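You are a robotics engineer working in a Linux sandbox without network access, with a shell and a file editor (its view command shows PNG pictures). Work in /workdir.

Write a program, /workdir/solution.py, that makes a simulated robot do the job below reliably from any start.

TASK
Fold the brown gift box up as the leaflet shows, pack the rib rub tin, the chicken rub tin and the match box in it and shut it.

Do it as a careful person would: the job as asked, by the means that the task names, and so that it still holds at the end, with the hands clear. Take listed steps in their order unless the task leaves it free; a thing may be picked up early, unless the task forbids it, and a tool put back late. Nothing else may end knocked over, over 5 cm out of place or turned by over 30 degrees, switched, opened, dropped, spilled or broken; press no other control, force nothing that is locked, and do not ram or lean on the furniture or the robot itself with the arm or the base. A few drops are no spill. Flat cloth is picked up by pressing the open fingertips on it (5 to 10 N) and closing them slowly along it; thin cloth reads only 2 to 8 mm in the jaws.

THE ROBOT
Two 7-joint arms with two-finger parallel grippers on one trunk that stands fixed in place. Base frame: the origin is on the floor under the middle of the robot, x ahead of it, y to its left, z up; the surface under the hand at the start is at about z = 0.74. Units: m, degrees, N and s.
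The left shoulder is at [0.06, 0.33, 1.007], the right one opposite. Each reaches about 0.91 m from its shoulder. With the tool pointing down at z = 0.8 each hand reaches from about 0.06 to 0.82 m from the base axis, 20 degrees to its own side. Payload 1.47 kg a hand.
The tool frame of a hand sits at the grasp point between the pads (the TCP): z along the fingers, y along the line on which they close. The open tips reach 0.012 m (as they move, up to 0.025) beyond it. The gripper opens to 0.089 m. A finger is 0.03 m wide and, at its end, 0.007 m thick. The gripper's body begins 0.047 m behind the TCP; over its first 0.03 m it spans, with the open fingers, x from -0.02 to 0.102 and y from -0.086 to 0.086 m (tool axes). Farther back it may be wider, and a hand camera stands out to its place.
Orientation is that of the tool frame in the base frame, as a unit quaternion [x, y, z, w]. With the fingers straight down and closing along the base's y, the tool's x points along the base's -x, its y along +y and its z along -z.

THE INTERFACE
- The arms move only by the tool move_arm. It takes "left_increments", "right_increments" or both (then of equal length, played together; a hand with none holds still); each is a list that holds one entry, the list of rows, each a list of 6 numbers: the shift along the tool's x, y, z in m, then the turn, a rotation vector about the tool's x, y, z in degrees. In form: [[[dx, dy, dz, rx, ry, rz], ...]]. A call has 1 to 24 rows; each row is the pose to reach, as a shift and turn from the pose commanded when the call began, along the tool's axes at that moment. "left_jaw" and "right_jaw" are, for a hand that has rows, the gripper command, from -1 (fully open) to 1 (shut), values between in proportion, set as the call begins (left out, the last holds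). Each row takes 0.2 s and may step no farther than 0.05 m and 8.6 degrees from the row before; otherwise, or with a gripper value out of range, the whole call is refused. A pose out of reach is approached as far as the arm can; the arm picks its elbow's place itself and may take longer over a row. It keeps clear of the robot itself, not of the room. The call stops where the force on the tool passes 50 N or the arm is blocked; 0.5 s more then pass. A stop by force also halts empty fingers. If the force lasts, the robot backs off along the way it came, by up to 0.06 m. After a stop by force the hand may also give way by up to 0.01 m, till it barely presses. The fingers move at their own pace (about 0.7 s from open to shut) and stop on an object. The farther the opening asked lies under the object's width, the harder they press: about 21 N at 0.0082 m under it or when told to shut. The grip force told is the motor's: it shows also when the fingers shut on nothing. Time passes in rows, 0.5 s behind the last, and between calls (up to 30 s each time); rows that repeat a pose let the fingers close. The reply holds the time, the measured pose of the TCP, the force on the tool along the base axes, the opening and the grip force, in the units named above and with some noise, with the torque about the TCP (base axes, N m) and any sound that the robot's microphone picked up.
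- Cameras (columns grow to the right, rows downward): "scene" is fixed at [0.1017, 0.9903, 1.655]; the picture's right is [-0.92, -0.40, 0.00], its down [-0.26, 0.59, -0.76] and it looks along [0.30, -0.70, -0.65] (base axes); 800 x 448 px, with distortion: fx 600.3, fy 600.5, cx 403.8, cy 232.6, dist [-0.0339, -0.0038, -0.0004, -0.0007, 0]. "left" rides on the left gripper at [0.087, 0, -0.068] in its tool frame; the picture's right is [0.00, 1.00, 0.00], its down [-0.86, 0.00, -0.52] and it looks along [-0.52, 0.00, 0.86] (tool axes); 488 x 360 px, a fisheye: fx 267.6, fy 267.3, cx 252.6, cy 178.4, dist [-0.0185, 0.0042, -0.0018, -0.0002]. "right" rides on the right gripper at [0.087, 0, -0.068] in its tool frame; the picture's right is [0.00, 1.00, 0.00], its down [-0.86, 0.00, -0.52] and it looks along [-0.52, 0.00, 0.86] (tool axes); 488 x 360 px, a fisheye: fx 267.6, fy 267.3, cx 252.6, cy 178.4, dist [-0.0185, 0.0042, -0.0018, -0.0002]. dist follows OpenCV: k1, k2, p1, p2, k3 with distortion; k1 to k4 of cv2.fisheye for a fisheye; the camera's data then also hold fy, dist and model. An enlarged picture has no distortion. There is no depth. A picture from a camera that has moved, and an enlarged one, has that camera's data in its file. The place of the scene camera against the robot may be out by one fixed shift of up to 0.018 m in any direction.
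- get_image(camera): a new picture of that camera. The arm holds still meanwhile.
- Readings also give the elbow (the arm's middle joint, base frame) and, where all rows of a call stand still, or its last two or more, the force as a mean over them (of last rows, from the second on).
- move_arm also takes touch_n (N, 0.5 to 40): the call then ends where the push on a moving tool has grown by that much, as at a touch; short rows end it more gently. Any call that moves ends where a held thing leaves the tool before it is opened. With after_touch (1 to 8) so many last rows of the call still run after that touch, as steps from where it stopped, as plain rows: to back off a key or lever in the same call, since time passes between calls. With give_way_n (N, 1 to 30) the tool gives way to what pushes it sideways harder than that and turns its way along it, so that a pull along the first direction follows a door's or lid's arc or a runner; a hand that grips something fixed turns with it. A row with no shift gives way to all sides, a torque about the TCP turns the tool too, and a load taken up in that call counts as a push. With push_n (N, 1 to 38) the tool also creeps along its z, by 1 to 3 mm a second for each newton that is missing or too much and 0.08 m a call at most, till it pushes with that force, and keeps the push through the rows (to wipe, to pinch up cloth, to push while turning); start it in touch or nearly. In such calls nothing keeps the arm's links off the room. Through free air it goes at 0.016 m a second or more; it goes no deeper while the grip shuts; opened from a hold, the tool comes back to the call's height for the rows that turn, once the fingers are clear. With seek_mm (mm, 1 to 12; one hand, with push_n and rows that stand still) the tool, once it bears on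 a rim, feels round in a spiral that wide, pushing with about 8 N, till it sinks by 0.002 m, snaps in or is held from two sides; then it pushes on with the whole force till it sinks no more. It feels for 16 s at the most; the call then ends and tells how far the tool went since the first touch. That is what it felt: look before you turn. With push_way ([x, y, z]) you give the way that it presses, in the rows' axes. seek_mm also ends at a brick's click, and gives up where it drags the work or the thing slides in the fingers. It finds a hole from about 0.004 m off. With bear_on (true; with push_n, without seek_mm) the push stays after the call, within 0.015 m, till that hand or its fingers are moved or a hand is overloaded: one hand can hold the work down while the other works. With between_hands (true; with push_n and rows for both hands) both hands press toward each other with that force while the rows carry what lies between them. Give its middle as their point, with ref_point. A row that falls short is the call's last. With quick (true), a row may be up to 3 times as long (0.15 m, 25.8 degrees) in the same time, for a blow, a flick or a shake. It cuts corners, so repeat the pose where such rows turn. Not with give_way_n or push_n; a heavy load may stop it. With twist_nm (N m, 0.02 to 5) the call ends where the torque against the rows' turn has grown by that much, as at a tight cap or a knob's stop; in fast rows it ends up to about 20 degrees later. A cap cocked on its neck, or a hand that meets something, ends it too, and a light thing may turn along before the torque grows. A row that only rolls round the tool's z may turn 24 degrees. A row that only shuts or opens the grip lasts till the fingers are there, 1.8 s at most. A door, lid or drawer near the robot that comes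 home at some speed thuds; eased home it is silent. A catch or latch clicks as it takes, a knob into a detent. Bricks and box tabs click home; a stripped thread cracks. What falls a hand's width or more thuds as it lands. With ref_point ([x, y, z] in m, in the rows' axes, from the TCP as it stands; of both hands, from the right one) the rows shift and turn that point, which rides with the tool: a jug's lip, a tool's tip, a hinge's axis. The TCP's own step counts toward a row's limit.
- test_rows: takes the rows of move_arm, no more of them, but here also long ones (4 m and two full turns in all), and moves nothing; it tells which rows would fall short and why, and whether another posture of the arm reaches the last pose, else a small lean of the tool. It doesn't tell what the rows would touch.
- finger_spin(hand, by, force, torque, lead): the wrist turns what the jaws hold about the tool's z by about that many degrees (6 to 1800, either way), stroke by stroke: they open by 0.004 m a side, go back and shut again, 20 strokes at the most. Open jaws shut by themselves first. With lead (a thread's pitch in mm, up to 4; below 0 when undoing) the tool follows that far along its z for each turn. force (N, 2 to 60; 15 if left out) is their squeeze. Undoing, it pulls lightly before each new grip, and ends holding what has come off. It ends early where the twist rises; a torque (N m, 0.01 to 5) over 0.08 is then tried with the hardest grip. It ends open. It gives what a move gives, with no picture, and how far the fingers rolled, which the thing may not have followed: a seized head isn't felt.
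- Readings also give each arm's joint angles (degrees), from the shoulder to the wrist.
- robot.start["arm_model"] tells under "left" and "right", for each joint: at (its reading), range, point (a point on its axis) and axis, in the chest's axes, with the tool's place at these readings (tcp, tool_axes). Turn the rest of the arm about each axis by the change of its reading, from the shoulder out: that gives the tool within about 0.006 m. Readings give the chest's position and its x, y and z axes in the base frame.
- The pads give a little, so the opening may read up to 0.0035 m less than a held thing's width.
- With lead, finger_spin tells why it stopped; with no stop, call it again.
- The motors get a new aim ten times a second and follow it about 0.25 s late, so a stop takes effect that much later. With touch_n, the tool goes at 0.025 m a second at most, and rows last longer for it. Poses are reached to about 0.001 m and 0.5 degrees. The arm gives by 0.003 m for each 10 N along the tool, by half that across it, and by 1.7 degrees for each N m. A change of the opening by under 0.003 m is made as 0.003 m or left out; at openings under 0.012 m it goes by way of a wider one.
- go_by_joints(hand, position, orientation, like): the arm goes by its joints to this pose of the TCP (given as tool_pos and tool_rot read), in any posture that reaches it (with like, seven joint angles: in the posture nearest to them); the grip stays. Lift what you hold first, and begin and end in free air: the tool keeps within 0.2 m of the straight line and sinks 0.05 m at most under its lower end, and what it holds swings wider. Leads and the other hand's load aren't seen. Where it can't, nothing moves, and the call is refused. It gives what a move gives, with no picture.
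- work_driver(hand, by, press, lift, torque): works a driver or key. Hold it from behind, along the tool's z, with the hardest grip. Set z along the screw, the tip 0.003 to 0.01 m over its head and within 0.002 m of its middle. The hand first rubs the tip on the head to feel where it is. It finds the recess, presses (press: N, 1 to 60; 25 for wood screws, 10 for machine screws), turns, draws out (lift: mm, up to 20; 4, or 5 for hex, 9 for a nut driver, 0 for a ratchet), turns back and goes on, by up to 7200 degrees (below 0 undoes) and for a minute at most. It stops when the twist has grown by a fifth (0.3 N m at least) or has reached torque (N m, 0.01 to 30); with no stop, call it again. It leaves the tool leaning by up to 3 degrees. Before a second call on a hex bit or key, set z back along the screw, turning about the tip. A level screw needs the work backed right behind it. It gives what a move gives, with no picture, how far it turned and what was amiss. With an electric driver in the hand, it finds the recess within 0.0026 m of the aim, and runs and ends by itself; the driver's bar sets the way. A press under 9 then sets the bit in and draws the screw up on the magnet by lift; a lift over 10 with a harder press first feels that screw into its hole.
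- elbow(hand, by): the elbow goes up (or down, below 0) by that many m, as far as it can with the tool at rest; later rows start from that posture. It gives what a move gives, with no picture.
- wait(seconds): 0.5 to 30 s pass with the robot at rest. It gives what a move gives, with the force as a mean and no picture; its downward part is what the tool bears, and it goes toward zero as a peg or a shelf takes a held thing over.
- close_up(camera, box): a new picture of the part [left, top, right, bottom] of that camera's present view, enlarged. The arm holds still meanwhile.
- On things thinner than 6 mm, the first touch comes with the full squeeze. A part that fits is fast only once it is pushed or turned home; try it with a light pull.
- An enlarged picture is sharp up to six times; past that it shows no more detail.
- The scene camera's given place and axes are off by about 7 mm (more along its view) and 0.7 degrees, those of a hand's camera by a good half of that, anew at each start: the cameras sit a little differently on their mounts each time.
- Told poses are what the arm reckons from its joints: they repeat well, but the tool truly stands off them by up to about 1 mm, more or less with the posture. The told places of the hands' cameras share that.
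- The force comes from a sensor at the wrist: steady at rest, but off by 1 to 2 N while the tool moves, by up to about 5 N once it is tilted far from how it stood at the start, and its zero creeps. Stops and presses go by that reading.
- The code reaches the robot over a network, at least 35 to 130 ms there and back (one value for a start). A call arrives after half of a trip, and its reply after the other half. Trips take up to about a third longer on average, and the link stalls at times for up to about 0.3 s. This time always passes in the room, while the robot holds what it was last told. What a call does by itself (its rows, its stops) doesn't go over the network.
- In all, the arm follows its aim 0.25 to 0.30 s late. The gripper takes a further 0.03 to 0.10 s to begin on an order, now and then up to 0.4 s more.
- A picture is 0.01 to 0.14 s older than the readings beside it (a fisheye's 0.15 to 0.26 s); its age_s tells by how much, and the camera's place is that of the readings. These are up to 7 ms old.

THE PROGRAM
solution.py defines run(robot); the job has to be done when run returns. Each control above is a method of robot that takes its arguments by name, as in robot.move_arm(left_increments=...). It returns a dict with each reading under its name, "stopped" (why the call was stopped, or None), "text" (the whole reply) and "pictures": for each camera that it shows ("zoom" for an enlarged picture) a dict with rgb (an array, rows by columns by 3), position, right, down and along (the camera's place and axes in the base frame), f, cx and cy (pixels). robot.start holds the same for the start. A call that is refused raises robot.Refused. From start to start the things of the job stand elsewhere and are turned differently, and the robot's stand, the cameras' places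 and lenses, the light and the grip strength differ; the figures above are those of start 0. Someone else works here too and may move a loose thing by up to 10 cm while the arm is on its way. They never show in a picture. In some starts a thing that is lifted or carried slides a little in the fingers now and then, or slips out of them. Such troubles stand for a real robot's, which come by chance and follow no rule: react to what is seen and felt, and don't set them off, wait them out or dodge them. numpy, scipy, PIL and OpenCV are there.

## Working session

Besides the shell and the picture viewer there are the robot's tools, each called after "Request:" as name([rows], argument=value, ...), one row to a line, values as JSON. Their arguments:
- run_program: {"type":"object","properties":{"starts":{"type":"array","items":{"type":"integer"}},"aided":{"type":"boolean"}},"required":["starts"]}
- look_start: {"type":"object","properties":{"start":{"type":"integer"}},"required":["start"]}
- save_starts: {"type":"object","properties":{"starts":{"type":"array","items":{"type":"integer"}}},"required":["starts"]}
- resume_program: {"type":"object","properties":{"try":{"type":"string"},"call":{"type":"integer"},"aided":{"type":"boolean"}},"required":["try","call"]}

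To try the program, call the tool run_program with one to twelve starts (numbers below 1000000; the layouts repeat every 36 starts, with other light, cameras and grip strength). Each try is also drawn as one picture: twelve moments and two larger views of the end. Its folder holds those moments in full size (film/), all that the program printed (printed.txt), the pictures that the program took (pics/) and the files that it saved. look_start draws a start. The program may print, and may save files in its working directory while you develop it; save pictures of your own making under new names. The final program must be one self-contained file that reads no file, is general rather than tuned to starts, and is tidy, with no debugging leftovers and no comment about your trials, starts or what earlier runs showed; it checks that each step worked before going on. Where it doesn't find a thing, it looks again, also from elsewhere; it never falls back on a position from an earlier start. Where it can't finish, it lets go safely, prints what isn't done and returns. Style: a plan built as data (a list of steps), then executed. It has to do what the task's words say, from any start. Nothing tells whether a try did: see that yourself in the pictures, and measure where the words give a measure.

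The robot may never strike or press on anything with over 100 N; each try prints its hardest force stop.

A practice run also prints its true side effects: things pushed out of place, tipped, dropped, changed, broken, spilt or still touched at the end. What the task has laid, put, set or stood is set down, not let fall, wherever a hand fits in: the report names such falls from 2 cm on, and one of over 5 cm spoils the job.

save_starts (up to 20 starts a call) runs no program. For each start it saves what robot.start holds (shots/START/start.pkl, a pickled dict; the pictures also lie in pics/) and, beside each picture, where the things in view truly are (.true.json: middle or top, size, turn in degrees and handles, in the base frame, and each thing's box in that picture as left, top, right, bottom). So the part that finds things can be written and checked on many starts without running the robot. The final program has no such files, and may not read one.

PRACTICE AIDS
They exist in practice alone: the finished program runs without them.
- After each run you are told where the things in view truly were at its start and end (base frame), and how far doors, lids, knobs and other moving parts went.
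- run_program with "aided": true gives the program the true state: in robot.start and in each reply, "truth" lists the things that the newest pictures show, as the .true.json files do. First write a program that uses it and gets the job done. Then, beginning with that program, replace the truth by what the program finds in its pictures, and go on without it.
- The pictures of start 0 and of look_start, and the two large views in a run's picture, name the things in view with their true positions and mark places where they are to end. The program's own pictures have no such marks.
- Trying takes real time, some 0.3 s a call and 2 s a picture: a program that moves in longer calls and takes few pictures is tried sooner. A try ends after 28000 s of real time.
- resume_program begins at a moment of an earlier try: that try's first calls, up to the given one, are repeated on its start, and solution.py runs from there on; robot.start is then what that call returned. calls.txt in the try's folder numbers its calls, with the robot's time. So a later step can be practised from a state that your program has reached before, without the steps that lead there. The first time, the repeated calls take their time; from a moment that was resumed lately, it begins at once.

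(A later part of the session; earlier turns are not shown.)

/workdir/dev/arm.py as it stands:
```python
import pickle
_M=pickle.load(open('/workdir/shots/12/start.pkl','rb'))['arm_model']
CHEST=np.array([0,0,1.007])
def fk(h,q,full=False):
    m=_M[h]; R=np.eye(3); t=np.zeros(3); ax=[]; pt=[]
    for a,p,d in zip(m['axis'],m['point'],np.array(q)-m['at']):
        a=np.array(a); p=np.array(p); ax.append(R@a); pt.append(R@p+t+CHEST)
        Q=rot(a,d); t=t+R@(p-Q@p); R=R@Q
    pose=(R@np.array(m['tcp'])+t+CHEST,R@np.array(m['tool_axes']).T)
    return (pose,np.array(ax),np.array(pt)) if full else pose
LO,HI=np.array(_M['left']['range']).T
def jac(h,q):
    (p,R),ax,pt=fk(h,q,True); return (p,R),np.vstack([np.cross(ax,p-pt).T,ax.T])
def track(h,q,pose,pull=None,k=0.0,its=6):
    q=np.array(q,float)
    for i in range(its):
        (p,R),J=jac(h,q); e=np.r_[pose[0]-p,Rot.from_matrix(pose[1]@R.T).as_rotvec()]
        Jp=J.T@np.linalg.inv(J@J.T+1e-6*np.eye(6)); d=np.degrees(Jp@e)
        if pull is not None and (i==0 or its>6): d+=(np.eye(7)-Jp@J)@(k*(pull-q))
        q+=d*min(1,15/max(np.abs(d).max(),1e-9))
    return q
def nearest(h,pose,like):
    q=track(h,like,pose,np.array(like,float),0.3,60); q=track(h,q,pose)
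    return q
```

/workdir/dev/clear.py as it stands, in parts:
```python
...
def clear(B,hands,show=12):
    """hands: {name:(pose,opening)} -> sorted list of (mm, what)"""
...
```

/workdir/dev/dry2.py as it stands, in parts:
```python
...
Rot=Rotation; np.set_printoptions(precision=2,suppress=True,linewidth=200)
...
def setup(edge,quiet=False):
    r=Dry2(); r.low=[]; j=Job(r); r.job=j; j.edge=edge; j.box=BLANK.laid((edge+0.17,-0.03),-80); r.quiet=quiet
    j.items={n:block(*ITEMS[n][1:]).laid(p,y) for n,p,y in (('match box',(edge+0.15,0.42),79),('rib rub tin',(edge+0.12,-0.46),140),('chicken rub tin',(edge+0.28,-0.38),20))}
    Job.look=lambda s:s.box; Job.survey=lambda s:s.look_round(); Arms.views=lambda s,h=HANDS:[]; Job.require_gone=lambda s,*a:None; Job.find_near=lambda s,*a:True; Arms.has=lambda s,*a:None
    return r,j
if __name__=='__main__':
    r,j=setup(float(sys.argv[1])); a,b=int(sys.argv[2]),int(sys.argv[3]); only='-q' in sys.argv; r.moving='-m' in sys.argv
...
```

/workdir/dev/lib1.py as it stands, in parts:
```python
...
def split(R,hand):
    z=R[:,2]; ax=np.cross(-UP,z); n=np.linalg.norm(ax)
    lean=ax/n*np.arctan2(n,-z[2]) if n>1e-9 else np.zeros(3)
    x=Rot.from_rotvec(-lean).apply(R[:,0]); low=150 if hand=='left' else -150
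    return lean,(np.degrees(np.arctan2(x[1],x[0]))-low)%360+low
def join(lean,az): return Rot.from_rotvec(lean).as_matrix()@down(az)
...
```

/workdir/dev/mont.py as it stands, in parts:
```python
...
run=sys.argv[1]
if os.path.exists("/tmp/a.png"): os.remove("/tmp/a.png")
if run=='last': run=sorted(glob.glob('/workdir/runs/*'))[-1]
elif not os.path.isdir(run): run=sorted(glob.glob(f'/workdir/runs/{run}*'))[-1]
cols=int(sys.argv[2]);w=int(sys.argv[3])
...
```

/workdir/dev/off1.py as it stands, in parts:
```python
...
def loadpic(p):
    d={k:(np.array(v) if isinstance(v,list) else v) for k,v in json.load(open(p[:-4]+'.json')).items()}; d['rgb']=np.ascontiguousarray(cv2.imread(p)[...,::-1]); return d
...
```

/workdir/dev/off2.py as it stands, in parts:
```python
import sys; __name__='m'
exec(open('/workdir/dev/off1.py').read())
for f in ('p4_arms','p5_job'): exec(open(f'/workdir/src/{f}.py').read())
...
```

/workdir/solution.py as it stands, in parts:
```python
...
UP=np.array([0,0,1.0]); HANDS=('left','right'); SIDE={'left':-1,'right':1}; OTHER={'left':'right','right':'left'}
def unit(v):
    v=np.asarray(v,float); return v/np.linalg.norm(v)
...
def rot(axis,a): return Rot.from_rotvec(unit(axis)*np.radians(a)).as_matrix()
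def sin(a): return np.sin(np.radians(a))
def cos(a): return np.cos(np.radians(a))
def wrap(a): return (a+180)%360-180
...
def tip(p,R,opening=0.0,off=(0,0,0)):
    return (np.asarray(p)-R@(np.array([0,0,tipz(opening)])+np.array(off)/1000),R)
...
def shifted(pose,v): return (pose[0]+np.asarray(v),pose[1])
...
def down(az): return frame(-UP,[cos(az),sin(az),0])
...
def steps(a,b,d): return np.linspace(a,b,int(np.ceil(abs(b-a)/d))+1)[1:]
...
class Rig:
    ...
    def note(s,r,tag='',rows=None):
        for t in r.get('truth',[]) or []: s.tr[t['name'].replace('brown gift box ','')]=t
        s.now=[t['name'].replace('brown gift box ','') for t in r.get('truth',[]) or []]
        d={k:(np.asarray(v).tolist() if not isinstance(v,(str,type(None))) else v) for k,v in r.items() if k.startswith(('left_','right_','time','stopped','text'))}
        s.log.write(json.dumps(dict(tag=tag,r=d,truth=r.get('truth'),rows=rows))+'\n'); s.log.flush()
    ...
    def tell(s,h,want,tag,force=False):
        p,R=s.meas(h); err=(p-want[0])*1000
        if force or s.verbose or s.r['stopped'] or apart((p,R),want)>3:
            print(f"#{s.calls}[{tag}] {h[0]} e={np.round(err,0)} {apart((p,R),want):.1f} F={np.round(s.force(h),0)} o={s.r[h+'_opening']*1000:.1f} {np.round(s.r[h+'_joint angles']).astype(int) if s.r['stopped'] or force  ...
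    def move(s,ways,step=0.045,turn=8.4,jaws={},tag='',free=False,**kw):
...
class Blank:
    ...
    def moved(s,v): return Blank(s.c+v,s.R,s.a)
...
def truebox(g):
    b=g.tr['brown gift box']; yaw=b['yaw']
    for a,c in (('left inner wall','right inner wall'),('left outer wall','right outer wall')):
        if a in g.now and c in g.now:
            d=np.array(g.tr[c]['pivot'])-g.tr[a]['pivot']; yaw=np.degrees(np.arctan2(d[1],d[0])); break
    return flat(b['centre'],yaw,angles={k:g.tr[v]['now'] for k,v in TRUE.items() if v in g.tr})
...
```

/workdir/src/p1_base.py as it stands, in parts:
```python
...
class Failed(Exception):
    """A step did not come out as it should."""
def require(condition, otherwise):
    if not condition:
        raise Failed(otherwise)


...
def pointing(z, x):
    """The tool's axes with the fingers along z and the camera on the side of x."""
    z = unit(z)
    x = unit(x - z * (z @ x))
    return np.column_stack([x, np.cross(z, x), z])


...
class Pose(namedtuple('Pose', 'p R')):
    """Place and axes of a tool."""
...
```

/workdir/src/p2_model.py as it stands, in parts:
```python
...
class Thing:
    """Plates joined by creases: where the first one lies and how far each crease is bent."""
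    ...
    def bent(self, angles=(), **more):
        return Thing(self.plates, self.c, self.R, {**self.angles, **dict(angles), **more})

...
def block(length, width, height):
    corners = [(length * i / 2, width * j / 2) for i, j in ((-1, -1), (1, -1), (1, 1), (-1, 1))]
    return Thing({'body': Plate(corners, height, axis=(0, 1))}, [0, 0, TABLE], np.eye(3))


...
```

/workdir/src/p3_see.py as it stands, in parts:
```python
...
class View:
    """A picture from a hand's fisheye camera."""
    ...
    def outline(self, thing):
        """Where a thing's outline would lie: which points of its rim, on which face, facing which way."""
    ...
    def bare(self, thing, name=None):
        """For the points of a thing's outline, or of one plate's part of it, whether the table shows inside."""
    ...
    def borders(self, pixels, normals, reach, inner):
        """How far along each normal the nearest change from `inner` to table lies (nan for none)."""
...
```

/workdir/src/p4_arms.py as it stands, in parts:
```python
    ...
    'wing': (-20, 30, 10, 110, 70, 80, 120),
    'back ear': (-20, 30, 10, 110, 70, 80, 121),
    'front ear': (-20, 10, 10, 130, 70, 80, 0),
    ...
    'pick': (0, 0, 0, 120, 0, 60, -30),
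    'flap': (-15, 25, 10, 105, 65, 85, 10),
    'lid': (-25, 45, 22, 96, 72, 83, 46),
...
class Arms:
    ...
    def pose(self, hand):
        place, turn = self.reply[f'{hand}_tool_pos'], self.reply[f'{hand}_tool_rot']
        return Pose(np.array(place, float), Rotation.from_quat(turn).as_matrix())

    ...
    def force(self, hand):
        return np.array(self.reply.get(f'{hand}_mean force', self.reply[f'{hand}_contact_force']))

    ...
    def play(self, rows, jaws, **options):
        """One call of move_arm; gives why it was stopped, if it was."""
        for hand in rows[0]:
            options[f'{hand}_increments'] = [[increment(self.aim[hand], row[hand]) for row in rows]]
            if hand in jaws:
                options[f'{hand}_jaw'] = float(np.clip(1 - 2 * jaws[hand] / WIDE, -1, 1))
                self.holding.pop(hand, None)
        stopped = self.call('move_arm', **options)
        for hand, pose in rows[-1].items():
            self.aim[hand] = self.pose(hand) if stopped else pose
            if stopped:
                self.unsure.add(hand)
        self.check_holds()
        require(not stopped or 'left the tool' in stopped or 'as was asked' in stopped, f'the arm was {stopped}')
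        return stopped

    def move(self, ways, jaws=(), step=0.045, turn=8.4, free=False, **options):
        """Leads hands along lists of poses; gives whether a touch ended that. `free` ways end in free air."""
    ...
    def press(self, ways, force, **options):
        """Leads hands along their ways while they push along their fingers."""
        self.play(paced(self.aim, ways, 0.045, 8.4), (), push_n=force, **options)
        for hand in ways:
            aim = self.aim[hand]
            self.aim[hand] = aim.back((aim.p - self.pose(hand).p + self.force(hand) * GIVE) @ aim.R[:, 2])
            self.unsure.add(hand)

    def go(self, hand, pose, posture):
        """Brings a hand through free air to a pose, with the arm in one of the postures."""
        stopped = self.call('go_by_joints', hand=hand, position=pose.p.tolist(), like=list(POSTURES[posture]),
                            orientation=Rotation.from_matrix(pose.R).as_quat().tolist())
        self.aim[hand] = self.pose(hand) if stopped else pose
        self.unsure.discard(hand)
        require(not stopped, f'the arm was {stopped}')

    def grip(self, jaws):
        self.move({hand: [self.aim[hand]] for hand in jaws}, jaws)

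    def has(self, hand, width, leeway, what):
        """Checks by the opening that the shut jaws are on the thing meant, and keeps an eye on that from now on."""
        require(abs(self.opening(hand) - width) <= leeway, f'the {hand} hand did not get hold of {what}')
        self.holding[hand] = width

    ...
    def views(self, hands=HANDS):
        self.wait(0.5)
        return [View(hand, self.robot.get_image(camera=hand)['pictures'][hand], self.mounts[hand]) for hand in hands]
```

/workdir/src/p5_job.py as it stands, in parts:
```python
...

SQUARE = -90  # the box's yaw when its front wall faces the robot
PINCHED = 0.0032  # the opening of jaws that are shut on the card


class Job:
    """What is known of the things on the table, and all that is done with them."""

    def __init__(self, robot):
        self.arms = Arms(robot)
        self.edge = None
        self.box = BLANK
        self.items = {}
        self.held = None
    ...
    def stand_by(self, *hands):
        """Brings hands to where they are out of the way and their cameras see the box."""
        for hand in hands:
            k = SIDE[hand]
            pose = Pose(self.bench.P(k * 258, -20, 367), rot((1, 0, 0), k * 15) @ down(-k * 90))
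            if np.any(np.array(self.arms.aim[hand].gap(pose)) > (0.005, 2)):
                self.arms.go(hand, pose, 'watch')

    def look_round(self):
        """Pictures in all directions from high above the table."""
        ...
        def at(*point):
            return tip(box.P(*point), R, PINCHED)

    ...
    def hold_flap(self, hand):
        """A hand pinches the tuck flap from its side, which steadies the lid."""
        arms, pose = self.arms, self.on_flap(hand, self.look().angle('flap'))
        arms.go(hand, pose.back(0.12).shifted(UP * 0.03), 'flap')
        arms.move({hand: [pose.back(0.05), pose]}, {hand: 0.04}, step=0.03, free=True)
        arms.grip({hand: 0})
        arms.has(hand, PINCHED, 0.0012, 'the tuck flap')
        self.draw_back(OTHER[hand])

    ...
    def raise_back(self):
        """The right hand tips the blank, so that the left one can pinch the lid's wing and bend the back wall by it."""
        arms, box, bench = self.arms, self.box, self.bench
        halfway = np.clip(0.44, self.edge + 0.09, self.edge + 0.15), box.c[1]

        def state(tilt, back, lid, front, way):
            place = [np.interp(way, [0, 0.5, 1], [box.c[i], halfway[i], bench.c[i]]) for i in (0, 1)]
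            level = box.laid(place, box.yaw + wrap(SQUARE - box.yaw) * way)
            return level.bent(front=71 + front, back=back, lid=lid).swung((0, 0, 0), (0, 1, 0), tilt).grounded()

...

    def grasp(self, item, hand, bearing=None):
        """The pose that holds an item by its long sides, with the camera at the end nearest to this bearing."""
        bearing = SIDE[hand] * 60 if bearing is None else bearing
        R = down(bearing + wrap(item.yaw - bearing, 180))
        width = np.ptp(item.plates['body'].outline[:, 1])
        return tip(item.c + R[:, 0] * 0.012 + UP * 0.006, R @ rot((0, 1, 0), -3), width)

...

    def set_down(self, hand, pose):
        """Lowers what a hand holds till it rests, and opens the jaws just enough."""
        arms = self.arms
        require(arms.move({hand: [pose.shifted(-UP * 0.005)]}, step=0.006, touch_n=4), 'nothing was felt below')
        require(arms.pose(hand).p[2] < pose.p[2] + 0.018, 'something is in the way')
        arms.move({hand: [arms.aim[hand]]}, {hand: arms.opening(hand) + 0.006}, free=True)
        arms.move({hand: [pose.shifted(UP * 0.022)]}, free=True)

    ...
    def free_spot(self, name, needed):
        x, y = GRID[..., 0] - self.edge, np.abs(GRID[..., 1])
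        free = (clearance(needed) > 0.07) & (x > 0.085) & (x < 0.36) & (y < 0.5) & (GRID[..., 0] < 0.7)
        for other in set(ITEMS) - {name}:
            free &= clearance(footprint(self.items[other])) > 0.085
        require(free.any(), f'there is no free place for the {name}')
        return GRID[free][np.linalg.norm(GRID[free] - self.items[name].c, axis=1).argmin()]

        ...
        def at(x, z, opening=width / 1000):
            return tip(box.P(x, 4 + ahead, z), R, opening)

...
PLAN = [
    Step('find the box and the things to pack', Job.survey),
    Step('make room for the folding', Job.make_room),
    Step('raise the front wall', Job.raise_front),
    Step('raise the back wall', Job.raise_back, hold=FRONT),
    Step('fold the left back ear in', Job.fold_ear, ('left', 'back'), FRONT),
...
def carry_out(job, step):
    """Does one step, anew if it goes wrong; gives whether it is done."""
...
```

```bash
cd /workdir; python3 - <<'E'
p='/workdir/src/p5_job.py'; s=open(p).read()
a=s.index('    def grasp(self'); b=s.index('    def set_down(')
s=s[:a]+'''    def grasp(self, name, hand):
        """The pose that holds an item by its long sides."""
        item, easiest = self.items[name], SIDE[hand] * 60
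        R = down(easiest + wrap(item.yaw - easiest, 180))
        return tip(item.c + R[:, 0] * 0.012 + UP * 0.006, R @ rot((0, 1, 0), -3), ITEMS[name].width / 1000)

    def see_item(self, hand, name):
        """Finds an item anew with one hand's camera; gives whether it is in view."""
        near = np.linalg.norm(GRID - self.items[name].c, axis=-1) < 0.22
        found = find_item(self.arms.views([hand]), name, near)
        self.items[name] = found or self.items[name]
        return found is not None

    def search_item(self, name):
        found = find_item(self.look_round(), name, GRID[..., 0] > self.edge)
        require(found, f'the {name} is not in view')
        self.items[name] = found
        self.stand_by(*HANDS)

    def pull_nearer(self, name, hand):
        """Drags an item that lies too far off for a grip from above, with the fingertips on its top."""
        arms, outward = self.arms, unit((self.items[name].c - shoulder(hand)) * (1, 1, 0))
        R = pointing(outward * sin(30) - UP * cos(30), -outward)

        def on_top(height):
            return tip(self.items[name].c + UP * (ITEMS[name].height / 1000 + height) - outward * 0.012, R)

        arms.go(hand, on_top(0.13), 'reach')
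        if self.see_item(hand, name):
            pull = -outward * (reach(hand, self.items[name].c) - REACH + 0.05)
            arms.move({hand: [on_top(0.04), on_top(0.012)]}, {hand: 0}, step=0.025, free=True)
            arms.press({hand: [arms.aim[hand]] * 6}, 7)
            arms.press({hand: [arms.aim[hand].shifted(pull * t) for t in steps(0, 1, 0.06)]}, 7)
            arms.move({hand: [arms.aim[hand].shifted(UP * 0.13)]}, step=0.03, free=True)
            self.items[name] = self.items[name].moved(pull * 0.8)
        if not self.see_item(hand, name):
            self.search_item(name)

    def reach_for(self, name):
        """Brings the nearer hand over an item and makes sure that it lies there; gives that hand."""
        for _ in range(6):
            place = self.items[name].c
            hand = 'left' if place[1] > 0 else 'right'
            if reach(hand, place) > REACH:
                self.pull_nearer(name, hand)
                continue
            self.arms.go(hand, self.grasp(name, hand).shifted(UP * 0.13), 'pick')
            if not self.see_item(hand, name):
                self.search_item(name)
            elif np.linalg.norm(self.items[name].c - place) < 0.03:
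                return hand
        raise Failed(f'the {name} cannot be reached')

    def take(self, name):
        """Shuts a hand on an item; gives that hand."""
        arms, width = self.arms, ITEMS[name].width / 1000
        hand = self.reach_for(name)
        pose = self.grasp(name, hand)
        if pose.gap(arms.aim[hand])[1] > 90:
            arms.go(hand, pose.shifted(UP * 0.13), 'pick')
        arms.move({hand: [pose.shifted(UP * 0.1), pose.shifted(UP * 0.025)]}, {hand: width + 0.026}, free=True)
        require(not arms.move({hand: [pose]}, touch_n=6), f'a finger came down on the {name}')
        arms.grip({hand: 0})
        arms.has(hand, width, 0.004, f'the {name}')
        self.see_item(hand, name)
        return hand

'''+s[b:]
s=s.replace('''PINCHED = 0.0032  # the opening of jaws that are shut on the card
''','''PINCHED = 0.0032  # the opening of jaws that are shut on the card
REACH = 0.67  # how far from its shoulder a hand grips from above with ease


def shoulder(hand):
    return np.array([0.06, -SIDE[hand] * 0.33, 1.007])


def reach(hand, point):
    return np.linalg.norm((point - shoulder(hand))[:2])
''')
s=s.replace("& (y < 0.5) & (GRID[..., 0] < 0.7)","& (y < 0.5) & (GRID[..., 0] < REACH)")
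open(p,'w').write(s)
p='/workdir/src/p4_arms.py'; s=open(p).read()
s=s.replace("    'flap': (","    'reach': (0, 40, 0, 70, 0, 90, -150),\n    'flap': (")
s=s.replace("'back ear': (-20, 30, 10, 110, 70, 80, 121)","'back ear': (0, 34, -16, 100, 66, 92, 150)")
open(p,'w').write(s)
E
cat > dev/dbg.py <<'E'


# ---- development harness
import json, sys, time
RESUME = None
STOP = 99
TRUE = {'front': 'front wall', 'back': 'back wall', 'lid': 'lid', 'flap': 'tuck flap'}
for _s in HANDS:
    TRUE.update({f'{_s} front ear': f'{_s} front ear', f'{_s} back ear': f'{_s} back ear', f'{_s} outer': f'{_s} outer wall', f'{_s} top': f'{_s} wall top', f'{_s} inner': f'{_s} inner wall', f'{_s} wing': f'{_s} lid wing'})
def _plain(v):
    if isinstance(v, Thing): return dict(c=v.c.tolist(), R=v.R.tolist(), a={k: float(x) for k, x in v.angles.items()})
    if isinstance(v, (np.ndarray, np.generic)): return v.tolist()
    if callable(v): return v.__name__
    return str(v)
class Tap:
    def __init__(s, robot):
        s._r = robot; s.start = robot.start; s.Refused = robot.Refused; s.n = RESUME['n'] if RESUME else 0; s.f = open('log.jsonl', 'w'); s.t = robot.start['time']
    def log(s, **d): s.f.write(json.dumps(dict(n=s.n, **d), default=_plain) + '\n'); s.f.flush()
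    def __getattr__(s, name):
        def f(**k):
            fr = sys._getframe(); at = []
            while fr:
                if fr.f_code.co_name in vars(Job): at.append(f'{fr.f_code.co_name}:{fr.f_lineno}')
                fr = fr.f_back
            aim = {h: [*s.job.arms.aim[h].p, *Rotation.from_matrix(s.job.arms.aim[h].R).as_quat()] for h in HANDS}
            try: r = getattr(s._r, name)(**k)
            except s.Refused as e: s.log(kind='refused', at=at, call=name, why=str(e)); raise
            s.n += 1; s.t = r.get('time', s.t)
            last = {a: (b[0][-1] if a.endswith('increments') else b) for a, b in k.items()}
            s.log(kind='call', at=at, call=name, args=last, aim=aim, truth=r.get('truth'), heard=[l for l in r['text'].split('\n') if l.startswith(('heard', 'stops so'))],
                  r={a: b for a, b in r.items() if a.startswith(('left_', 'right_', 'time', 'stopped'))})
            return r
        return f
_find_box, _fit, _find_item = find_box, fit, find_item
def run(robot):
    global find_box, fit, find_item
    tap = Tap(robot); job = tap.job = Job(tap); arms = job.arms; first = 0; fits = []
    def fit(*a, **k): fits.append(_fit(*a, **k)); return fits[-1]
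    def find_box(views, guess, *a, **k):
        fits.clear(); t = time.process_time(); r = _find_box(views, guess, *a, **k)
        tap.log(kind='look', guess=guess, box=r, found=fits[-1].found, wrong=fits[-1].wrong, fits=len(fits), cpu=time.process_time() - t, mounts=arms.mounts, hands=[v.hand for v in views]); return r
    def find_item(views, name, *a, **k):
        fits.clear(); r = _find_item(views, name, *a, **k); tap.log(kind='item', name=name, item=r, fits=[(f.found, f.wrong) for f in fits]); return r
    if RESUME:
        S = RESUME; first = S['step']; mk = lambda plates, d: Thing(plates, d['c'], np.array(d['R']), d['a'])
        job.edge = S['edge']; job.box = mk(BLANK.plates, S['box']); job.items = {n: mk(block(*ITEMS[n][1:]).plates, d) for n, d in S['items'].items()}
        job.held = S['held'] and (S['held'][0] and getattr(Job, S['held'][0]), *S['held'][1:]); arms.holding = S['holding']; arms.unsure = set(S['unsure'])
        arms.aim = {h: Pose(np.array(p), np.array(R)) for h, (p, R) in S['aim'].items()}; arms.mounts = {h: np.array(m) for h, m in S['mounts'].items()}
        for k, v in S.get('more', {}).items(): setattr(job, k, v)
    for i, step in list(enumerate(PLAN))[first:STOP]:
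        tap.log(kind='step', step=i, what=step.what, t=tap.t, edge=job.edge, box=job.box, items=job.items, held=job.held, holding=arms.holding, unsure=list(arms.unsure), aim=arms.aim, mounts=arms.mounts,
                more={k: v for k, v in vars(job).items() if k in ('packed',)})
        if not carry_out(job, step): print('GAVE UP at', i); return
    tap.log(kind='step', step=min(STOP, len(PLAN)), what='end', t=tap.t, edge=job.edge, box=job.box, items=job.items, held=job.held, holding=arms.holding, unsure=list(arms.unsure), aim=arms.aim, mounts=arms.mounts)
    print('end', tap.t)
E
cat > dev/build.py <<'E'
"""build.py [final] [stop=N] [from=RUN:STEP] [extra=file]"""
import sys,json,glob
A=dict(a.split('=') if '=' in a else (a,1) for a in sys.argv[1:])
src=''.join(open(f).read() for f in sorted(glob.glob('/workdir/src/p*.py')))
if 'final' not in A:
    d=open('/workdir/dev/dbg.py').read()
    if 'stop' in A: d=d.replace('STOP = 99',f"STOP = {A['stop']}")
    if 'from' in A:
        run,step=A['from'].split(':'); run=sorted(glob.glob(f'/workdir/runs/{run}*'))[-1]
        S=[e for e in map(json.loads,open(run+'/log.jsonl')) if e['kind']=='step' and e['step']==int(step)][0]
        d=d.replace('RESUME = None','RESUME = '+repr(S)); print(run,'call',S['n'],S['what'])
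    src+=d
    if 'extra' in A: src+=open(A['extra']).read()
compile(src,'solution.py','exec'); open('/workdir/solution.py','w').write(src); print(len(src.split('\n')),'lines')
E
cat > dev/rep.py <<'E'
"""rep.py RUN [first last] [-v]: a try's log in short."""
import sys,json,glob,numpy as np
from scipy.spatial.transform import Rotation as Rot
def load(run):
    run=sorted(glob.glob(f'/workdir/runs/{run}*'))[-1]; return run,[json.loads(l) for l in open(run+'/log.jsonl')]
short=lambda n:''.join(w[0] for w in n.split())
def tr(e): return {t['name'].replace('brown gift box ',''):t for t in e.get('truth') or []}
def angles(T): return {short(n):round(t['now']) for n,t in T.items() if 'now' in t}
def tyaw(T):
    for a,c in (('left outer wall','right outer wall'),):
        if a in T and c in T: d=np.array(T[c]['pivot'])-T[a]['pivot']; return np.degrees(np.arctan2(d[1],d[0]))
    return T['brown gift box']['yaw']
yaw=lambda b:np.degrees(np.arctan2(b['R'][1][0],b['R'][0][0])); wrap=lambda a,p=360:(a+p/2)%p-p/2
I=lambda v:np.round(v).astype(int).tolist()
if __name__=='__main__':
    run,L=load(sys.argv[1]); nums=[int(a) for a in sys.argv[2:] if a.isdigit()]; a,b=(nums+[0,99][len(nums):]); v='-v' in sys.argv
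    T={}; step=0; shown={}; print(run)
    for e in L:
        if e['kind']=='step':
            step=e['step']
            if a<=step<=b: print(f"## {step} {e['what']} t={e['t']:.0f} n={e['n']}")
        if e['kind']=='call': now=tr(e); T.update(now)
        if not a<=step<b: continue
        if e['kind']=='refused': print('  REFUSED',e['at'],e['why'][:150])
        if e['kind']=='look':
            t=T.get('brown gift box'); B=e['box']; A=angles(T); ch={k:x for k,x in A.items() if abs(x-shown.get(k,0))>2}; shown.update(ch)
            print(f"  #{e['n']} look {e['found']}/{e['wrong']}"+(f" x{e['fits']}" if e['fits']>1 else ''),*(['at',I(np.array(B['c'][:2])*1000),round(yaw(B))] if B else ['NONE']),*(['err',I((np.array(B['c'][:2])-t['centre'][:2])*1000),f"{wrap(yaw(B)-tyaw(T)):.1f}",
                  ' '.join(f"{k[:2]}{B['a'][k]-T[n]['now']:+.0f}" for k,n in (('front','front wall'),('back','back wall'),('lid','lid'),('flap','tuck flap')) if k in B['a'] and n in T and abs(B['a'][k]-T[n]['now'])>2.5)] if B and t else []),'|',' '.join(f'{k}={x}' for k,x in ch.items()))
        if e['kind']=='item':
            t=T.get(e['name']); B=e['item']; print(f"  #{e['n']} {short(e['name'])}",max(e['fits'],default=None),*(['at',I(np.array(B['c'][:2])*1000)] if B else ['NONE']),*(['err',I((np.array(B['c'][:2])-t['centre'][:2])*1000),f"{wrap(yaw(B)-t['yaw'],180):.0f}"] if B and t else []))
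        if e['kind']=='call' and e['call'] in('move_arm','go_by_joints'):
            r=e['r']; out=[]; odd=r['stopped'] or e['heard'] and 'heard' in e['heard'][-1]
            for h in ('left','right'):
                p=np.array(e['aim'][h][:3]); R=Rot.from_quat(e['aim'][h][3:]); k=e['args']
                if h+'_increments' in k: row=np.array(k[h+'_increments']); p,R=p+R.apply(row[:3]),R*Rot.from_rotvec(row[3:],degrees=True)
                elif k.get('hand')==h: p,R=np.array(k['position']),Rot.from_quat(k['orientation'])
                else: continue
                err=(np.array(r[h+'_tool_pos'])-p)*1000; ang=np.degrees((R.inv()*Rot.from_quat(r[h+'_tool_rot'])).magnitude()); F=np.array(r[h+'_contact_force']); q=np.array(r[h+'_joint angles'])
                bad=('push_n' not in k and (np.linalg.norm(err)>5 or np.linalg.norm(F)>12)) or ang>2.5 or np.abs(q[[0,2,4,6]]).max()>168
                odd=odd or bad; out.append(f"{h[0]} e={I(err)} {ang:.1f} F={I(F)} o={r[h+'_opening']*1000:.1f}"+(f' q={I(q)}' if bad else ''))
            if v or odd:
                A=angles(now); ch={k:x for k,x in A.items() if abs(x-shown.get(k,0))>2}; shown.update(ch); t=now.get('brown gift box')
                print(f"  #{e['n']} {r['time']:.0f}s {e['at'][0]}",' '.join(out),(r['stopped'] or '')[11:70],*[h for h in e['heard'] if 'heard' in h],'|',*([I(np.array(t['centre'])*1000),t['yaw']] if t and v else []),' '.join(f'{k}={x}' for k,x in ch.items()))
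E
for e in 0.22 0.42; do python3 dev/dry2.py $e 2 18 -q 2>&1 | cut -c1-200 | sed -E 's/[lr]:tip.~table=-?[0-9]+//g; s/l:link~left (front|back) ear=-?[0-9]//g; s/l:block~lid=7//' | grep -E '!J|=' ; done
```

```text
   32 hook_front:268 r[27, 20, 21, 137, -92, 30, 41]  r:link~table=3  
   35 hook_front:269 r[24, 14, 21, 137, -81, 27, 27]  r:link~table=3  
   62 raise_back:302 l[-33, 40, 24, 124, 72, 81, -18] r[25, 7, 12, 145, -88, 21, 30] l:cam~table=6
   82 fold_ear:323 back ear l[0, 38, -16, 89, 68, 94, 165] !J7:10 
   83 fold_ear:324 l[4, 51, -11, 90, 74, 83, 155] !J7:13 
   97 fold_ear:324 l[-13, 13, 14, 151, 91, 52, -93] !J4:14 
  176 draw_back:92 l[-28, 3, 38, 124, -2, 52, -168] !J7:7 
  182 stand_by:42 watch l[2, -7, 0, 103, 15, 84, 90] r:cam~right wing=-1 r:cam~lid=-0 r:link~right outer=4 r:link~right top=4 r:link~right inner=4
  186 roll_side:352 side l[-13, 6, -8, 129, 51, 73, -48] r:cam~right wing=-1 r:cam~lid=-0 r:link~right outer=4 r:link~right top=4 r:link~right inner=4
  218 look_round:52 survey l[9, -10, 8, 109, 1, 81, -164] !J7:11 
  224 look_round:52 survey r[9, -10, 8, 109, 1, 81, -164] !J7:11 
```

```bash
cd /workdir; sed -i "s/Job.find_near=/Job.see_item=/" dev/dry2.py; for e in 0.22 0.42; do echo == $e; python3 dev/dry2.py $e 1 18 -q 2>&1 | cut -c1-200 | sed -E 's/[lr]:tip.~table=-?[0-9]+//g; s/l:link~left (front|back) ear=-?[0-9]//g; s/l:block~lid=7//; s/r:link~right (outer|top|inner)=4//g' | grep -E '!J|=|Error' ; done
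```

```text
== 0.22
   14 take:437     l[7, -10, -22, 161, -14, 28, -103] !J4:9 
   14 take:438     l[8, -4, -23, 161, -11, 21, -105] !J4:9 
   15 take:439     l[8, -4, -23, 161, -11, 21, -105] !J4:9  
   16 set_aside:480 l[6, -5, -28, 159, -12, 25, -112] !J4:10 
   18 set_down:447 l[6, 0, -28, 159, -8, 20, -115] !J4:11  
   19 set_down:449 l[6, 0, -28, 159, -8, 20, -115] !J4:11  
   19 set_down:450 l[6, -7, -28, 159, -13, 27, -111] !J4:11 
   21 set_aside:483 l[4, -28, -23, 150, -16, 56, -109] !J4:13 
   44 stroke:215   l[4, -1, 9, 158, 38, 24, -22] !J4:12 r[32, 16, 13, 139, 25, 17, 21]    
   45 stroke:217   l[3, -6, 9, 158, 34, 29, -18] !J4:12 r[32, 12, 13, 139, 24, 21, 23] 
   47 drag_to_edge:232 l[0, -17, 21, 126, 6, 70, 18] !J4:14 r[22, -16, 1, 126, 0, 70, 24] 
   55 hook_front:268 r[45, 18, 36, 142, -74, 45, 54]  r:link~table=3  
   58 hook_front:269 r[40, 8, 38, 144, -64, 42, 42]  r:link~table=3  
   84 raise_back:302 l[-33, 37, 22, 129, 72, 82, -21] r[29, 4, 11, 148, -87, 21, 32] l:cam~table=6
  104 fold_ear:323 back ear l[1, 34, -16, 96, 67, 93, 163] !J7:12 
  118 fold_ear:323 front ear l[-20, -24, 5, 159, 66, 70, -65] !J4:11 
  119 fold_ear:324 l[-12, 10, 13, 155, 93, 53, -95] !J4:10 
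  199 draw_back:92 l[-26, -3, 37, 130, 2, 52, -171] !J7:4 
  205 stand_by:42 watch l[2, -12, -1, 108, 15, 84, 90] r:cam~right wing=-1 r:cam~lid=-0   
  208 roll_side:352 side l[-12, 2, -10, 134, 50, 73, -49] r:cam~right wing=-1 r:cam~lid=-0   
  238 take:437     l[5, -8, -27, 159, -13, 27, -111] !J4:11 
  239 take:438     l[6, -2, -28, 159, -9, 21, -114] !J4:11 
  239 take:439     l[6, -2, -28, 159, -9, 21, -114] !J4:11  
  244 pack:500     l[43, 23, -8, 119, 2, 36, -146] !J7:10 
  264 reach_for:423 pick r[10, -38, -34, 158, -26, 55, -143] !J4:12 
  265 take:437     r[14, -18, -44, 165, -28, 28, -144] !J4:5 
  266 take:438     r[18, -10, -47, 166, -24, 19, -147] !J4:4 
  267 take:439     r[18, -10, -47, 166, -24, 19, -147] !J4:4  
  271 pack:500     r[54, 24, -18, 118, 10, 36, -150] !J4:5 
  297 pack:500     r[8, 1, 11, 132, -2, 44, -160] !J7:9 
== 0.42
   32 hook_front:268 r[27, 20, 21, 137, -92, 30, 41]  r:link~table=3  
   35 hook_front:269 r[24, 14, 21, 137, -81, 27, 27]  r:link~table=3  
   62 raise_back:302 l[-33, 40, 24, 124, 72, 81, -18] r[25, 7, 12, 145, -88, 21, 30] l:cam~table=6
   82 fold_ear:323 back ear l[0, 38, -16, 89, 68, 94, 165] !J7:10 
   83 fold_ear:324 l[4, 51, -11, 90, 74, 83, 155] !J7:13 
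   97 fold_ear:324 l[-13, 13, 14, 151, 91, 52, -93] !J4:14 
  176 draw_back:92 l[-28, 3, 38, 124, -2, 52, -168] !J7:7 
  182 stand_by:42 watch l[2, -7, 0, 103, 15, 84, 90] r:cam~right wing=-1 r:cam~lid=-0   
  186 roll_side:352 side l[-13, 6, -8, 129, 51, 73, -48] r:cam~right wing=-1 r:cam~lid=-0   
  222 pack:500     l[14, 28, 21, 113, -18, 39, -133] !J7:9 
  249 pack:500     r[18, 28, 18, 113, -16, 39, -135] !J7:9 
  274 pack:500     r[-10, 6, 28, 127, -5, 45, -159] !J7:10 
```

```bash
cd /workdir; python3 dev/build.py
```

```text
1307 lines
```

Request:
run_program(starts=[12], aided=true)

```text
start 12: the program ran to its end; ended at 341 s after 206 calls; force stops 1, the hardest at 50 N; side effects: none; picture: runs/034_start12/film.png
truly, at the start (base frame, m): brown gift box middle [0.487, -0.042, 0.741], turned -94.0 degrees; rib rub tin middle [0.479, -0.463, 0.748], turned 100.0 degrees; brown gift box inside top [0.491, -0.043, 0.743], turned -94.0 degrees; chicken rub tin middle [0.592, -0.363, 0.748], turned 80.0 degrees; match box middle [0.486, 0.392, 0.748], turned 79.0 degrees; brown gift box left outer wall middle [0.498, 0.102, 0.741], turned to 0.0 degrees (shut 90.0, open 0.0); brown gift box left front ear middle [0.396, 0.1, 0.741], turned to -0.0 degrees (shut 90.0, open 0.0); brown gift box left wall top middle [0.501, 0.142, 0.741], turned to 0.0 degrees (shut 90.0, open 0.0); brown gift box left inner wall middle [0.504, 0.181, 0.741], turned to 0.0 degrees (shut 90.0, open 0.0); brown gift box left back ear middle [0.599, 0.084, 0.741], turned to 0.0 degrees (shut 90.0, open 0.0); brown gift box front wall middle [0.384, -0.034, 0.741], turned to 0.0 degrees (shut 90.0, open 0.0); brown gift box back wall middle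 [0.59, -0.05, 0.741], turned to -0.0 degrees (shut 90.0, open 0.0); brown gift box right inner wall middle [0.47, -0.266, 0.741], turned to 0.0 degrees (shut 90.0, open 0.0); brown gift box right front ear middle [0.375, -0.169, 0.741], turned to -0.0 degrees (shut 90.0, open 0.0); brown gift box left lid wing middle [0.701, 0.066, 0.741], turned to 0.0 degrees (shut 90.0, open 0.0); brown gift box right wall top middle [0.473, -0.227, 0.741], turned to 0.0 degrees (shut 90.0, open 0.0)
truly, at the end (base frame, m): brown gift box middle [0.492, -0.002, 0.741], turned -90.0 degrees; rib rub tin middle [0.479, -0.463, 0.748], turned 100.0 degrees; brown gift box inside top [0.496, -0.002, 0.743], turned -90.0 degrees; chicken rub tin middle [0.611, -0.384, 0.748], turned 80.0 degrees; match box middle [0.485, 0.429, 0.748], turned 79.0 degrees; brown gift box right lid wing middle [0.597, -0.127, 0.874], turned to 1.1 degrees (shut 90.0, open 0.0); brown gift box left lid wing middle [0.599, 0.122, 0.874], turned to -0.1 degrees (shut 90.0, open 0.0); brown gift box tuck flap middle [0.626, -0.003, 0.967], turned to -0.0 degrees (shut 90.0, open 0.0); brown gift box right front ear middle [0.442, -0.108, 0.785], turned to 87.6 degrees (shut 90.0, open 0.0); brown gift box left front ear middle [0.443, 0.104, 0.785], turned to 89.4 degrees (shut 90.0, open 0.0); brown gift box left back ear middle [0.541, 0.105, 0.784], turned to 85.1 degrees (shut 90.0, open 0.0); brown gift box right back ear middle [0.567, -0.137, 0.776], turned to 2.2 degrees (shut 90.0, open 0.0); brown gift box right inner wall middle [0.491, -0.226, 0.743], turned to 0.8 degrees (shut 90.0, open 0.0); brown gift box left inner wall middle [0.494, 0.222, 0.742], turned to -0.0 degrees (shut 90.0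, open 0.0); brown gift box lid middle [0.598, -0.003, 0.874], turned to 0.6 degrees (shut 90.0, open 0.0); brown gift box right wall top middle [0.491, -0.187, 0.742], turned to 0.8 degrees (shut 90.0, open 0.0)
truly, parts that move: brown gift box left outer wall turns from 90 (shut) to 0 (open) degrees: 0 at the start, 0 to 1.2 on the way, 0 at the end; brown gift box left front ear turns from 90 (shut) to 0 (open) degrees: -0 at the start, -0.9 to 172 on the way, 89.4 at the end; brown gift box left wall top turns from 90 (shut) to 0 (open) degrees: 0 at the start, 0 to 1 on the way, 0.4 at the end; brown gift box left inner wall turns from 90 (shut) to 0 (open) degrees: 0 at the start, 0 to 0 on the way, -0 at the end; brown gift box left back ear turns from 90 (shut) to 0 (open) degrees: 0 at the start, -4.3 to 165.1 on the way, 85.1 at the end; brown gift box front wall turns from 90 (shut) to 0 (open) degrees: 0 at the start, 0 to 92 on the way, 70.4 at the end; brown gift box back wall turns from 90 (shut) to 0 (open) degrees: -0 at the start, -0 to 88.3 on the way, 73 at the end; brown gift box right inner wall turns from 90 (shut) to 0 (open) degrees: 0 at the start, 0 to 1.7 on the way, 0.8 at the end
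Could not fold the right front ear in: the right front ear did not fold.
Could not fold the right front ear in: the right front ear did not fold.
Could not fold the right front ear in: the arm was stopped in row 2 (left hand): the force on the tool passed its limit at 50 N (the readings are from after the stop); the commanded pose is now the measured one.
GAVE UP at 6
```

```bash
cd /workdir; python3 dev/rep.py 034 | cut -c1-200
```

```text
/workdir/runs/034_start12
## 0 find the box and the things to pack t=0 n=0
  #18 rrt [141, 0] at [480, -462] err [1, 1] -0
  #18 crt [142, 0] at [593, -363] err [1, 0] 0
  #18 mb [124, 0] at [485, 390] err [-1, -2] 0
## 1 make room for the folding t=17 n=18
  #21 mb [40, 0] at [485, 391] err [-1, -1] 0
  #26 mb [29, 0] at [484, 392] err [-1, 0] 0
  #28 33s set_down:1071 l e=[0, 1, 5] 0.3 F=[0, 0, 1] o=45.2 row 4 (left hand): the force on the tool changed by as much | 
  #34 crt [33, 0] at [593, -363] err [1, 0] 0
  #39 crt [29, 0] at [594, -364] err [1, 0] 0
  #41 51s set_down:1071 r e=[0, 0, 5] 0.1 F=[0, 0, 0] o=54.0 q=[-25, 35, 24, 107, -24, 44, -67] row 4 (right hand): the force on the tool changed by as muc | 
## 2 raise the front wall t=55 n=44
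  #49 look 465/0 at [487, -44] -94 err [0, -2] 0.1  | 
  #58 look 393/0 at [445, 60] -88 err [0, -1] 0.2  | 
  #67 look 390/0 at [433, 77] -89 err [1, -1] -0.1  | 
  #76 look 386/0 at [429, 79] -90 err [0, -1] 0.1  | 
  #83 112s draw_back:716 l e=[0, -2, -5] 0.3 F=[0, 0, 0] o=0.0 q=[0, 2, 4, 127, 18, 61, -8]  | fw=55
  #89 look 323/1 at [431, 63] -90 err [1, -2] 0.1  | fw=70
## 3 raise the back wall t=126 n=91
  #105 look 264/2 at [495, 0] -90 err [1, -1] 0.2  | bw=75
## 4 fold the left back ear in t=160 n=105
  #108 look 263/2 at [495, 0] -90 err [1, -1] 0.2  | 
  #116 look 314/1 at [495, 1] -90 err [0, 0] 0.7  | lbe=85 bw=63
## 5 fold the left front ear in t=176 n=116
  #119 look 319/1 at [495, 0] -90 err [0, -1] 0.7  | 
  #127 look 323/1 at [495, 1] -90 err [0, 0] 0.2  | lfe=89 bw=66
## 6 fold the right front ear in t=195 n=127
  #131 look 320/0 at [496, 1] -90 err [0, 0] -0.0  | fw=90
  #135 209s hold_ears:761 l e=[4, -2, 15] 0.5 F=[-4, 3, 26] o=3.2 q=[-9, 26, 37, 123, -26, 38, -134]  | lbe=91 bw=76
  #136 210s hold_ears:762 l e=[5, -3, 15] 0.6 F=[-3, 2, 26] o=3.2 q=[-8, 28, 36, 123, -29, 36, -132]  | bw=88
  #143 look 236/2 at [493, 2] -90 err [1, 1] 0.1 fl-3 | 
  #151 look 280/1 at [492, 2] -90 err [1, 1] 1.7  | rfe=83 rbe=10
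  #153 241s draw_back:716 l e=[0, 0, 0] 0.0 F=[0, -1, 0] o=30.8 q=[-30, -3, 40, 129, 2, 52, -171]  | lbe=85 bw=78 fw=70
  #157 look 501/1 at [491, 1] -90 err [0, 0] 1.6  | rbe=1
  #164 look 279/0 at [492, 0] -90 err [0, -1] 0.0  | fw=90 bw=73
  #168 269s hold_ears:761 l e=[3, -3, 14] 0.5 F=[-6, 3, 26] o=3.6 q=[-9, 25, 37, 124, -26, 37, -134]  | lfe=93 lbe=92 bw=76
  #169 270s hold_ears:762 l e=[4, -3, 15] 0.5 F=[-3, 3, 26] o=3.6 q=[-8, 27, 36, 124, -28, 36, -133]  | bw=87
  #176 look 260/0 at [489, 1] -90 err [0, 0] 0.4  | lfe=90
  #184 look 277/2 at [488, 0] -90 err [0, -1] 1.0  | rfe=88 rbe=16
  #186 299s draw_back:716 l e=[0, 0, 0] 0.2 F=[0, 0, -1] o=30.8 q=[-30, -4, 40, 130, 3, 52, -172]  | lbe=85 bw=78 fw=70
  #190 look 491/1 at [488, 0] -90 err [0, -1] 1.0  | rbe=2
  #197 look 278/0 at [489, -2] -90 err [0, -2] -0.1  | fw=90 bw=74
  #201 327s hold_ears:761 l e=[3, -3, 14] 0.5 F=[-6, 3, 27] o=3.6 q=[-10, 25, 38, 124, -27, 37, -134]  | lfe=93 lbe=92
  #202 328s hold_ears:762 l e=[4, -2, 25] 0.8 F=[0, 2, 0] o=3.2 q=[-10, 26, 38, 124, -27, 37, -134] row 2 (left hand): the force on the tool passed its limit a | bw=78
  #204 331s draw_back:716 l e=[-1, -1, -1] 0.1 F=[0, -1, -2] o=30.8 q=[-30, -5, 40, 130, 4, 53, -173] r e=[1, 0, 0] 1.0 F=[0, 0, 0] o=30.8  | lfe=89 lbe=85
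```

```bash
cd /workdir; cat > dev/ov.py <<'E'
"""ov.py RUN n [n...] [plate=angle ...]: the pictures of the looks at these calls with the fitted model."""
import sys; _a=sys.argv; __name__='m'
exec(open('/workdir/dev/off1.py').read()); exec(open('/workdir/dev/rep.py').read().split("if __name__")[0].replace('wrap=lambda','_w=lambda').replace('yaw=lambda','_y=lambda'))
def thing(d,plates=BLANK.plates): return Thing(plates,d['c'],np.array(d['R']),d['a'])
def views_at(run,L,n,count=2):
    M=[e for e in L if e['n']<=n and 'mounts' in e][-1]['mounts']; n0=L[0]['n']; out=[]
    for e in [e for e in L if e['kind']=='call' and e['n']<=n and e['call']=='get_image'][-count:]:
        h=e['args']['camera']; out.append(View(h,loadpic(f"{run}/pics/{e['n']-n0:03d}_{h}.png"),np.array(M[h])))
    return out
def draw(v,B,inner='card',col=None):
    im=v.picture['rgb'].copy(); _,idx,px,nm=v.outline(B); err=v.borders(px,nm,3,inner); bare=v.bare(B)
    for p,e,b in zip(px,err,bare): cv2.circle(im,tuple(np.round(p).astype(int)),1,(255,0,0) if b else (0,255,0) if np.isfinite(e) else (255,255,0),-1)
    return im
if 'ov.py' in _a[0]:
    run,L=load(_a[1]); A={k.replace('_',' '):float(x) for k,x in (a.split('=') for a in _a[2:] if '=' in a)}; ims=[]
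    for n in [int(a) for a in _a[2:] if a.isdigit()]:
        e=[e for e in L if e['n']==n and e['kind'] in('look','item')][0]
        if e['kind']=='look': ims+=[draw(v,thing(e['box'] or e['guess']).bent(A)) for v in views_at(run,L,n,len(e['hands']))]
        else: v=views_at(run,L,n,1)[0]; ims.append(draw(v,thing(e['item'],block(*ITEMS[e['name']][1:]).plates),'other') if e['item'] else v.picture['rgb'])
    c=2 if len(ims) in(2,4) else min(3,len(ims)); ims+=[ims[0]*0]*(-len(ims)%c)
    cv2.imwrite('/tmp/a.png',np.vstack([np.hstack(ims[i:i+c]) for i in range(0,len(ims),c)])[...,::-1])
E
ls runs/034_start12/pics | grep png | head -8 | tr '\n' ' '; python3 dev/ov.py 034 127 151 right_front_ear=0
```

```text
000_left.png 000_right.png 000_scene.png 006_left.png 007_right.png 010_left.png 011_right.png 015_left.png Traceback (most recent call last):
  File "/workdir/dev/ov.py", line 18, in <module>
    if e['kind']=='look': ims+=[draw(v,thing(e['box'] or e['guess']).bent(A)) for v in views_at(run,L,n,len(e['hands']))]
                                                                                       ~~~~~~~~^^^^^^^^^^^^^^^^^^^^^^^^^
  File "/workdir/dev/ov.py", line 8, in views_at
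    h=e['args']['camera']; out.append(View(h,loadpic(f"{run}/pics/{e['n']-n0:03d}_{h}.png"),np.array(M[h])))
                                             ~~~~~~~^^^^^^^^^^^^^^^^^^^^^^^^^^^^^^^^^^^^^^^
  File "<string>", line 5, in loadpic
FileNotFoundError: [Errno 2] No such file or directory: '/workdir/runs/034_start12/pics/126_left.json'
```

View /tmp/a.png

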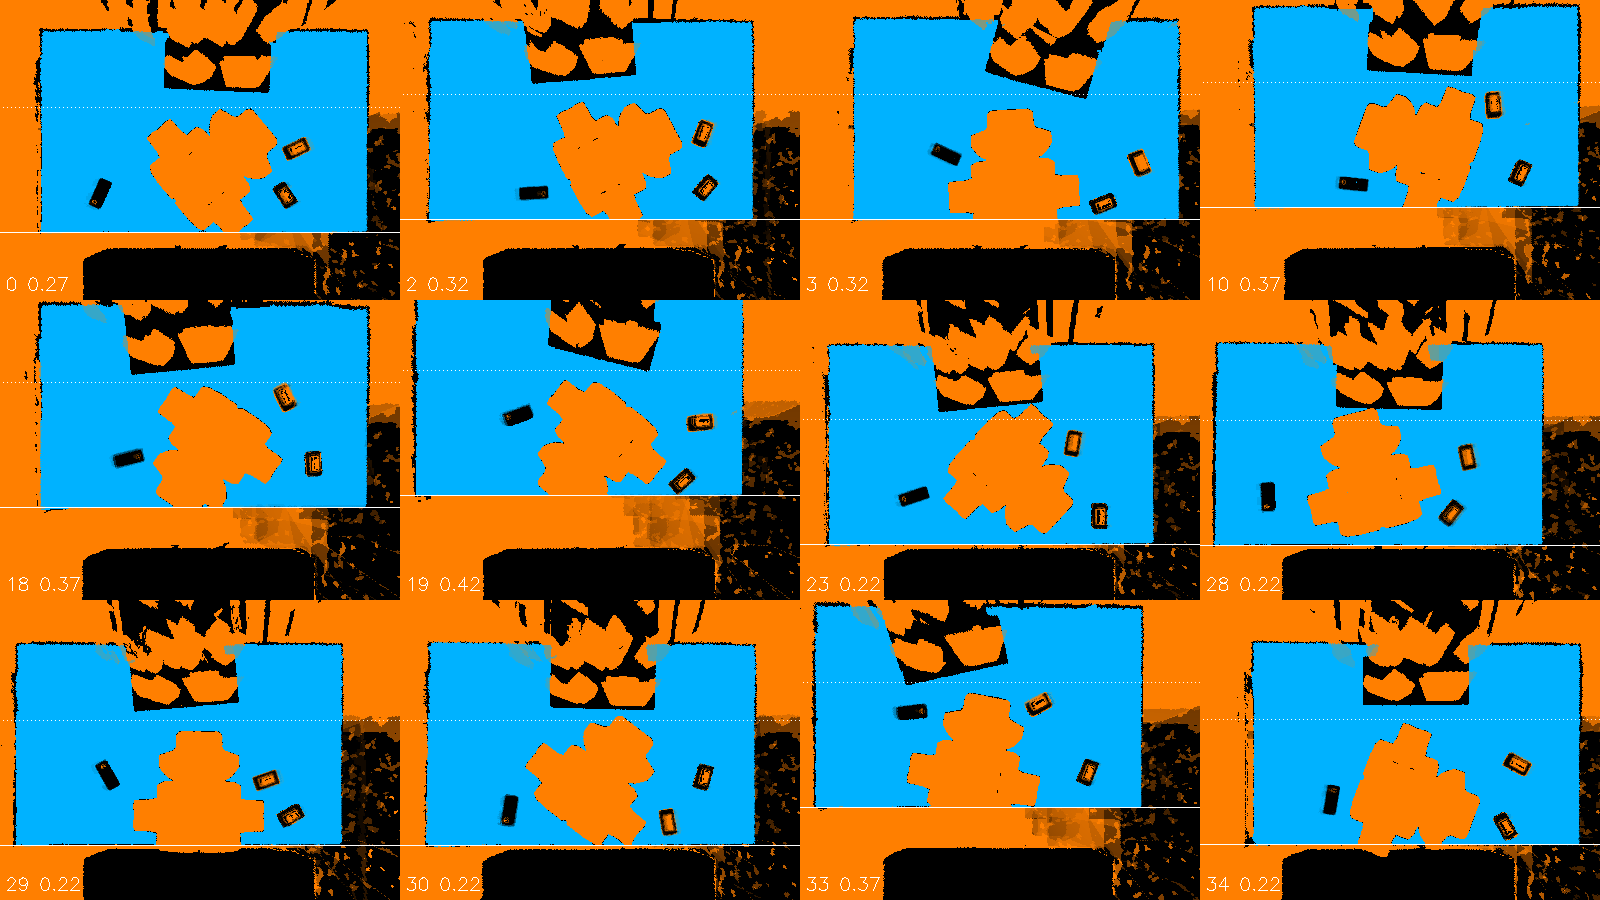

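```bash
cd /workdir; head -12 runs/034_start12/calls.txt | tr '\n' ';'; tail -2 runs/034_start12/calls.txt; ls runs/034_start12/pics | grep png | sed -n '4,14p;$p' | tr '\n' ' '; python3 - <<'E'
import json
L=[json.loads(l) for l in open('/workdir/runs/034_start12/log.jsonl')]
print([(e['n'],e['call'][:4]) for e in L if e['kind']=='call'][:12]); print([e['n'] for e in L if e['kind']=='call' and e['call']=='get_image'][-3:],L[-1]['n'])
E
```

```text
1 2.2 s move_arm;2 3.3 s go_by_joints;3 6.4 s go_by_joints;4 7.6 s wait;5 7.7 s get_image;6 7.9 s get_image;7 9.4 s move_arm;8 10.6 s wait;9 10.7 s get_image;10 10.9 s get_image;11 12.4 s move_arm;12 13.6 s wait;205 336.8 s go_by_joints
206 340.9 s go_by_joints
006_left.png 007_right.png 010_left.png 011_right.png 015_left.png 016_right.png 019_left.png 020_right.png 024_left.png 030_left.png 040_right.png 231_right.png [(1, 'move'), (2, 'go_b'), (3, 'go_b'), (4, 'wait'), (5, 'get_'), (6, 'get_'), (7, 'move'), (8, 'wait'), (9, 'get_'), (10, 'get_'), (11, 'move'), (12, 'wait')]
[190, 196, 197] 206
```

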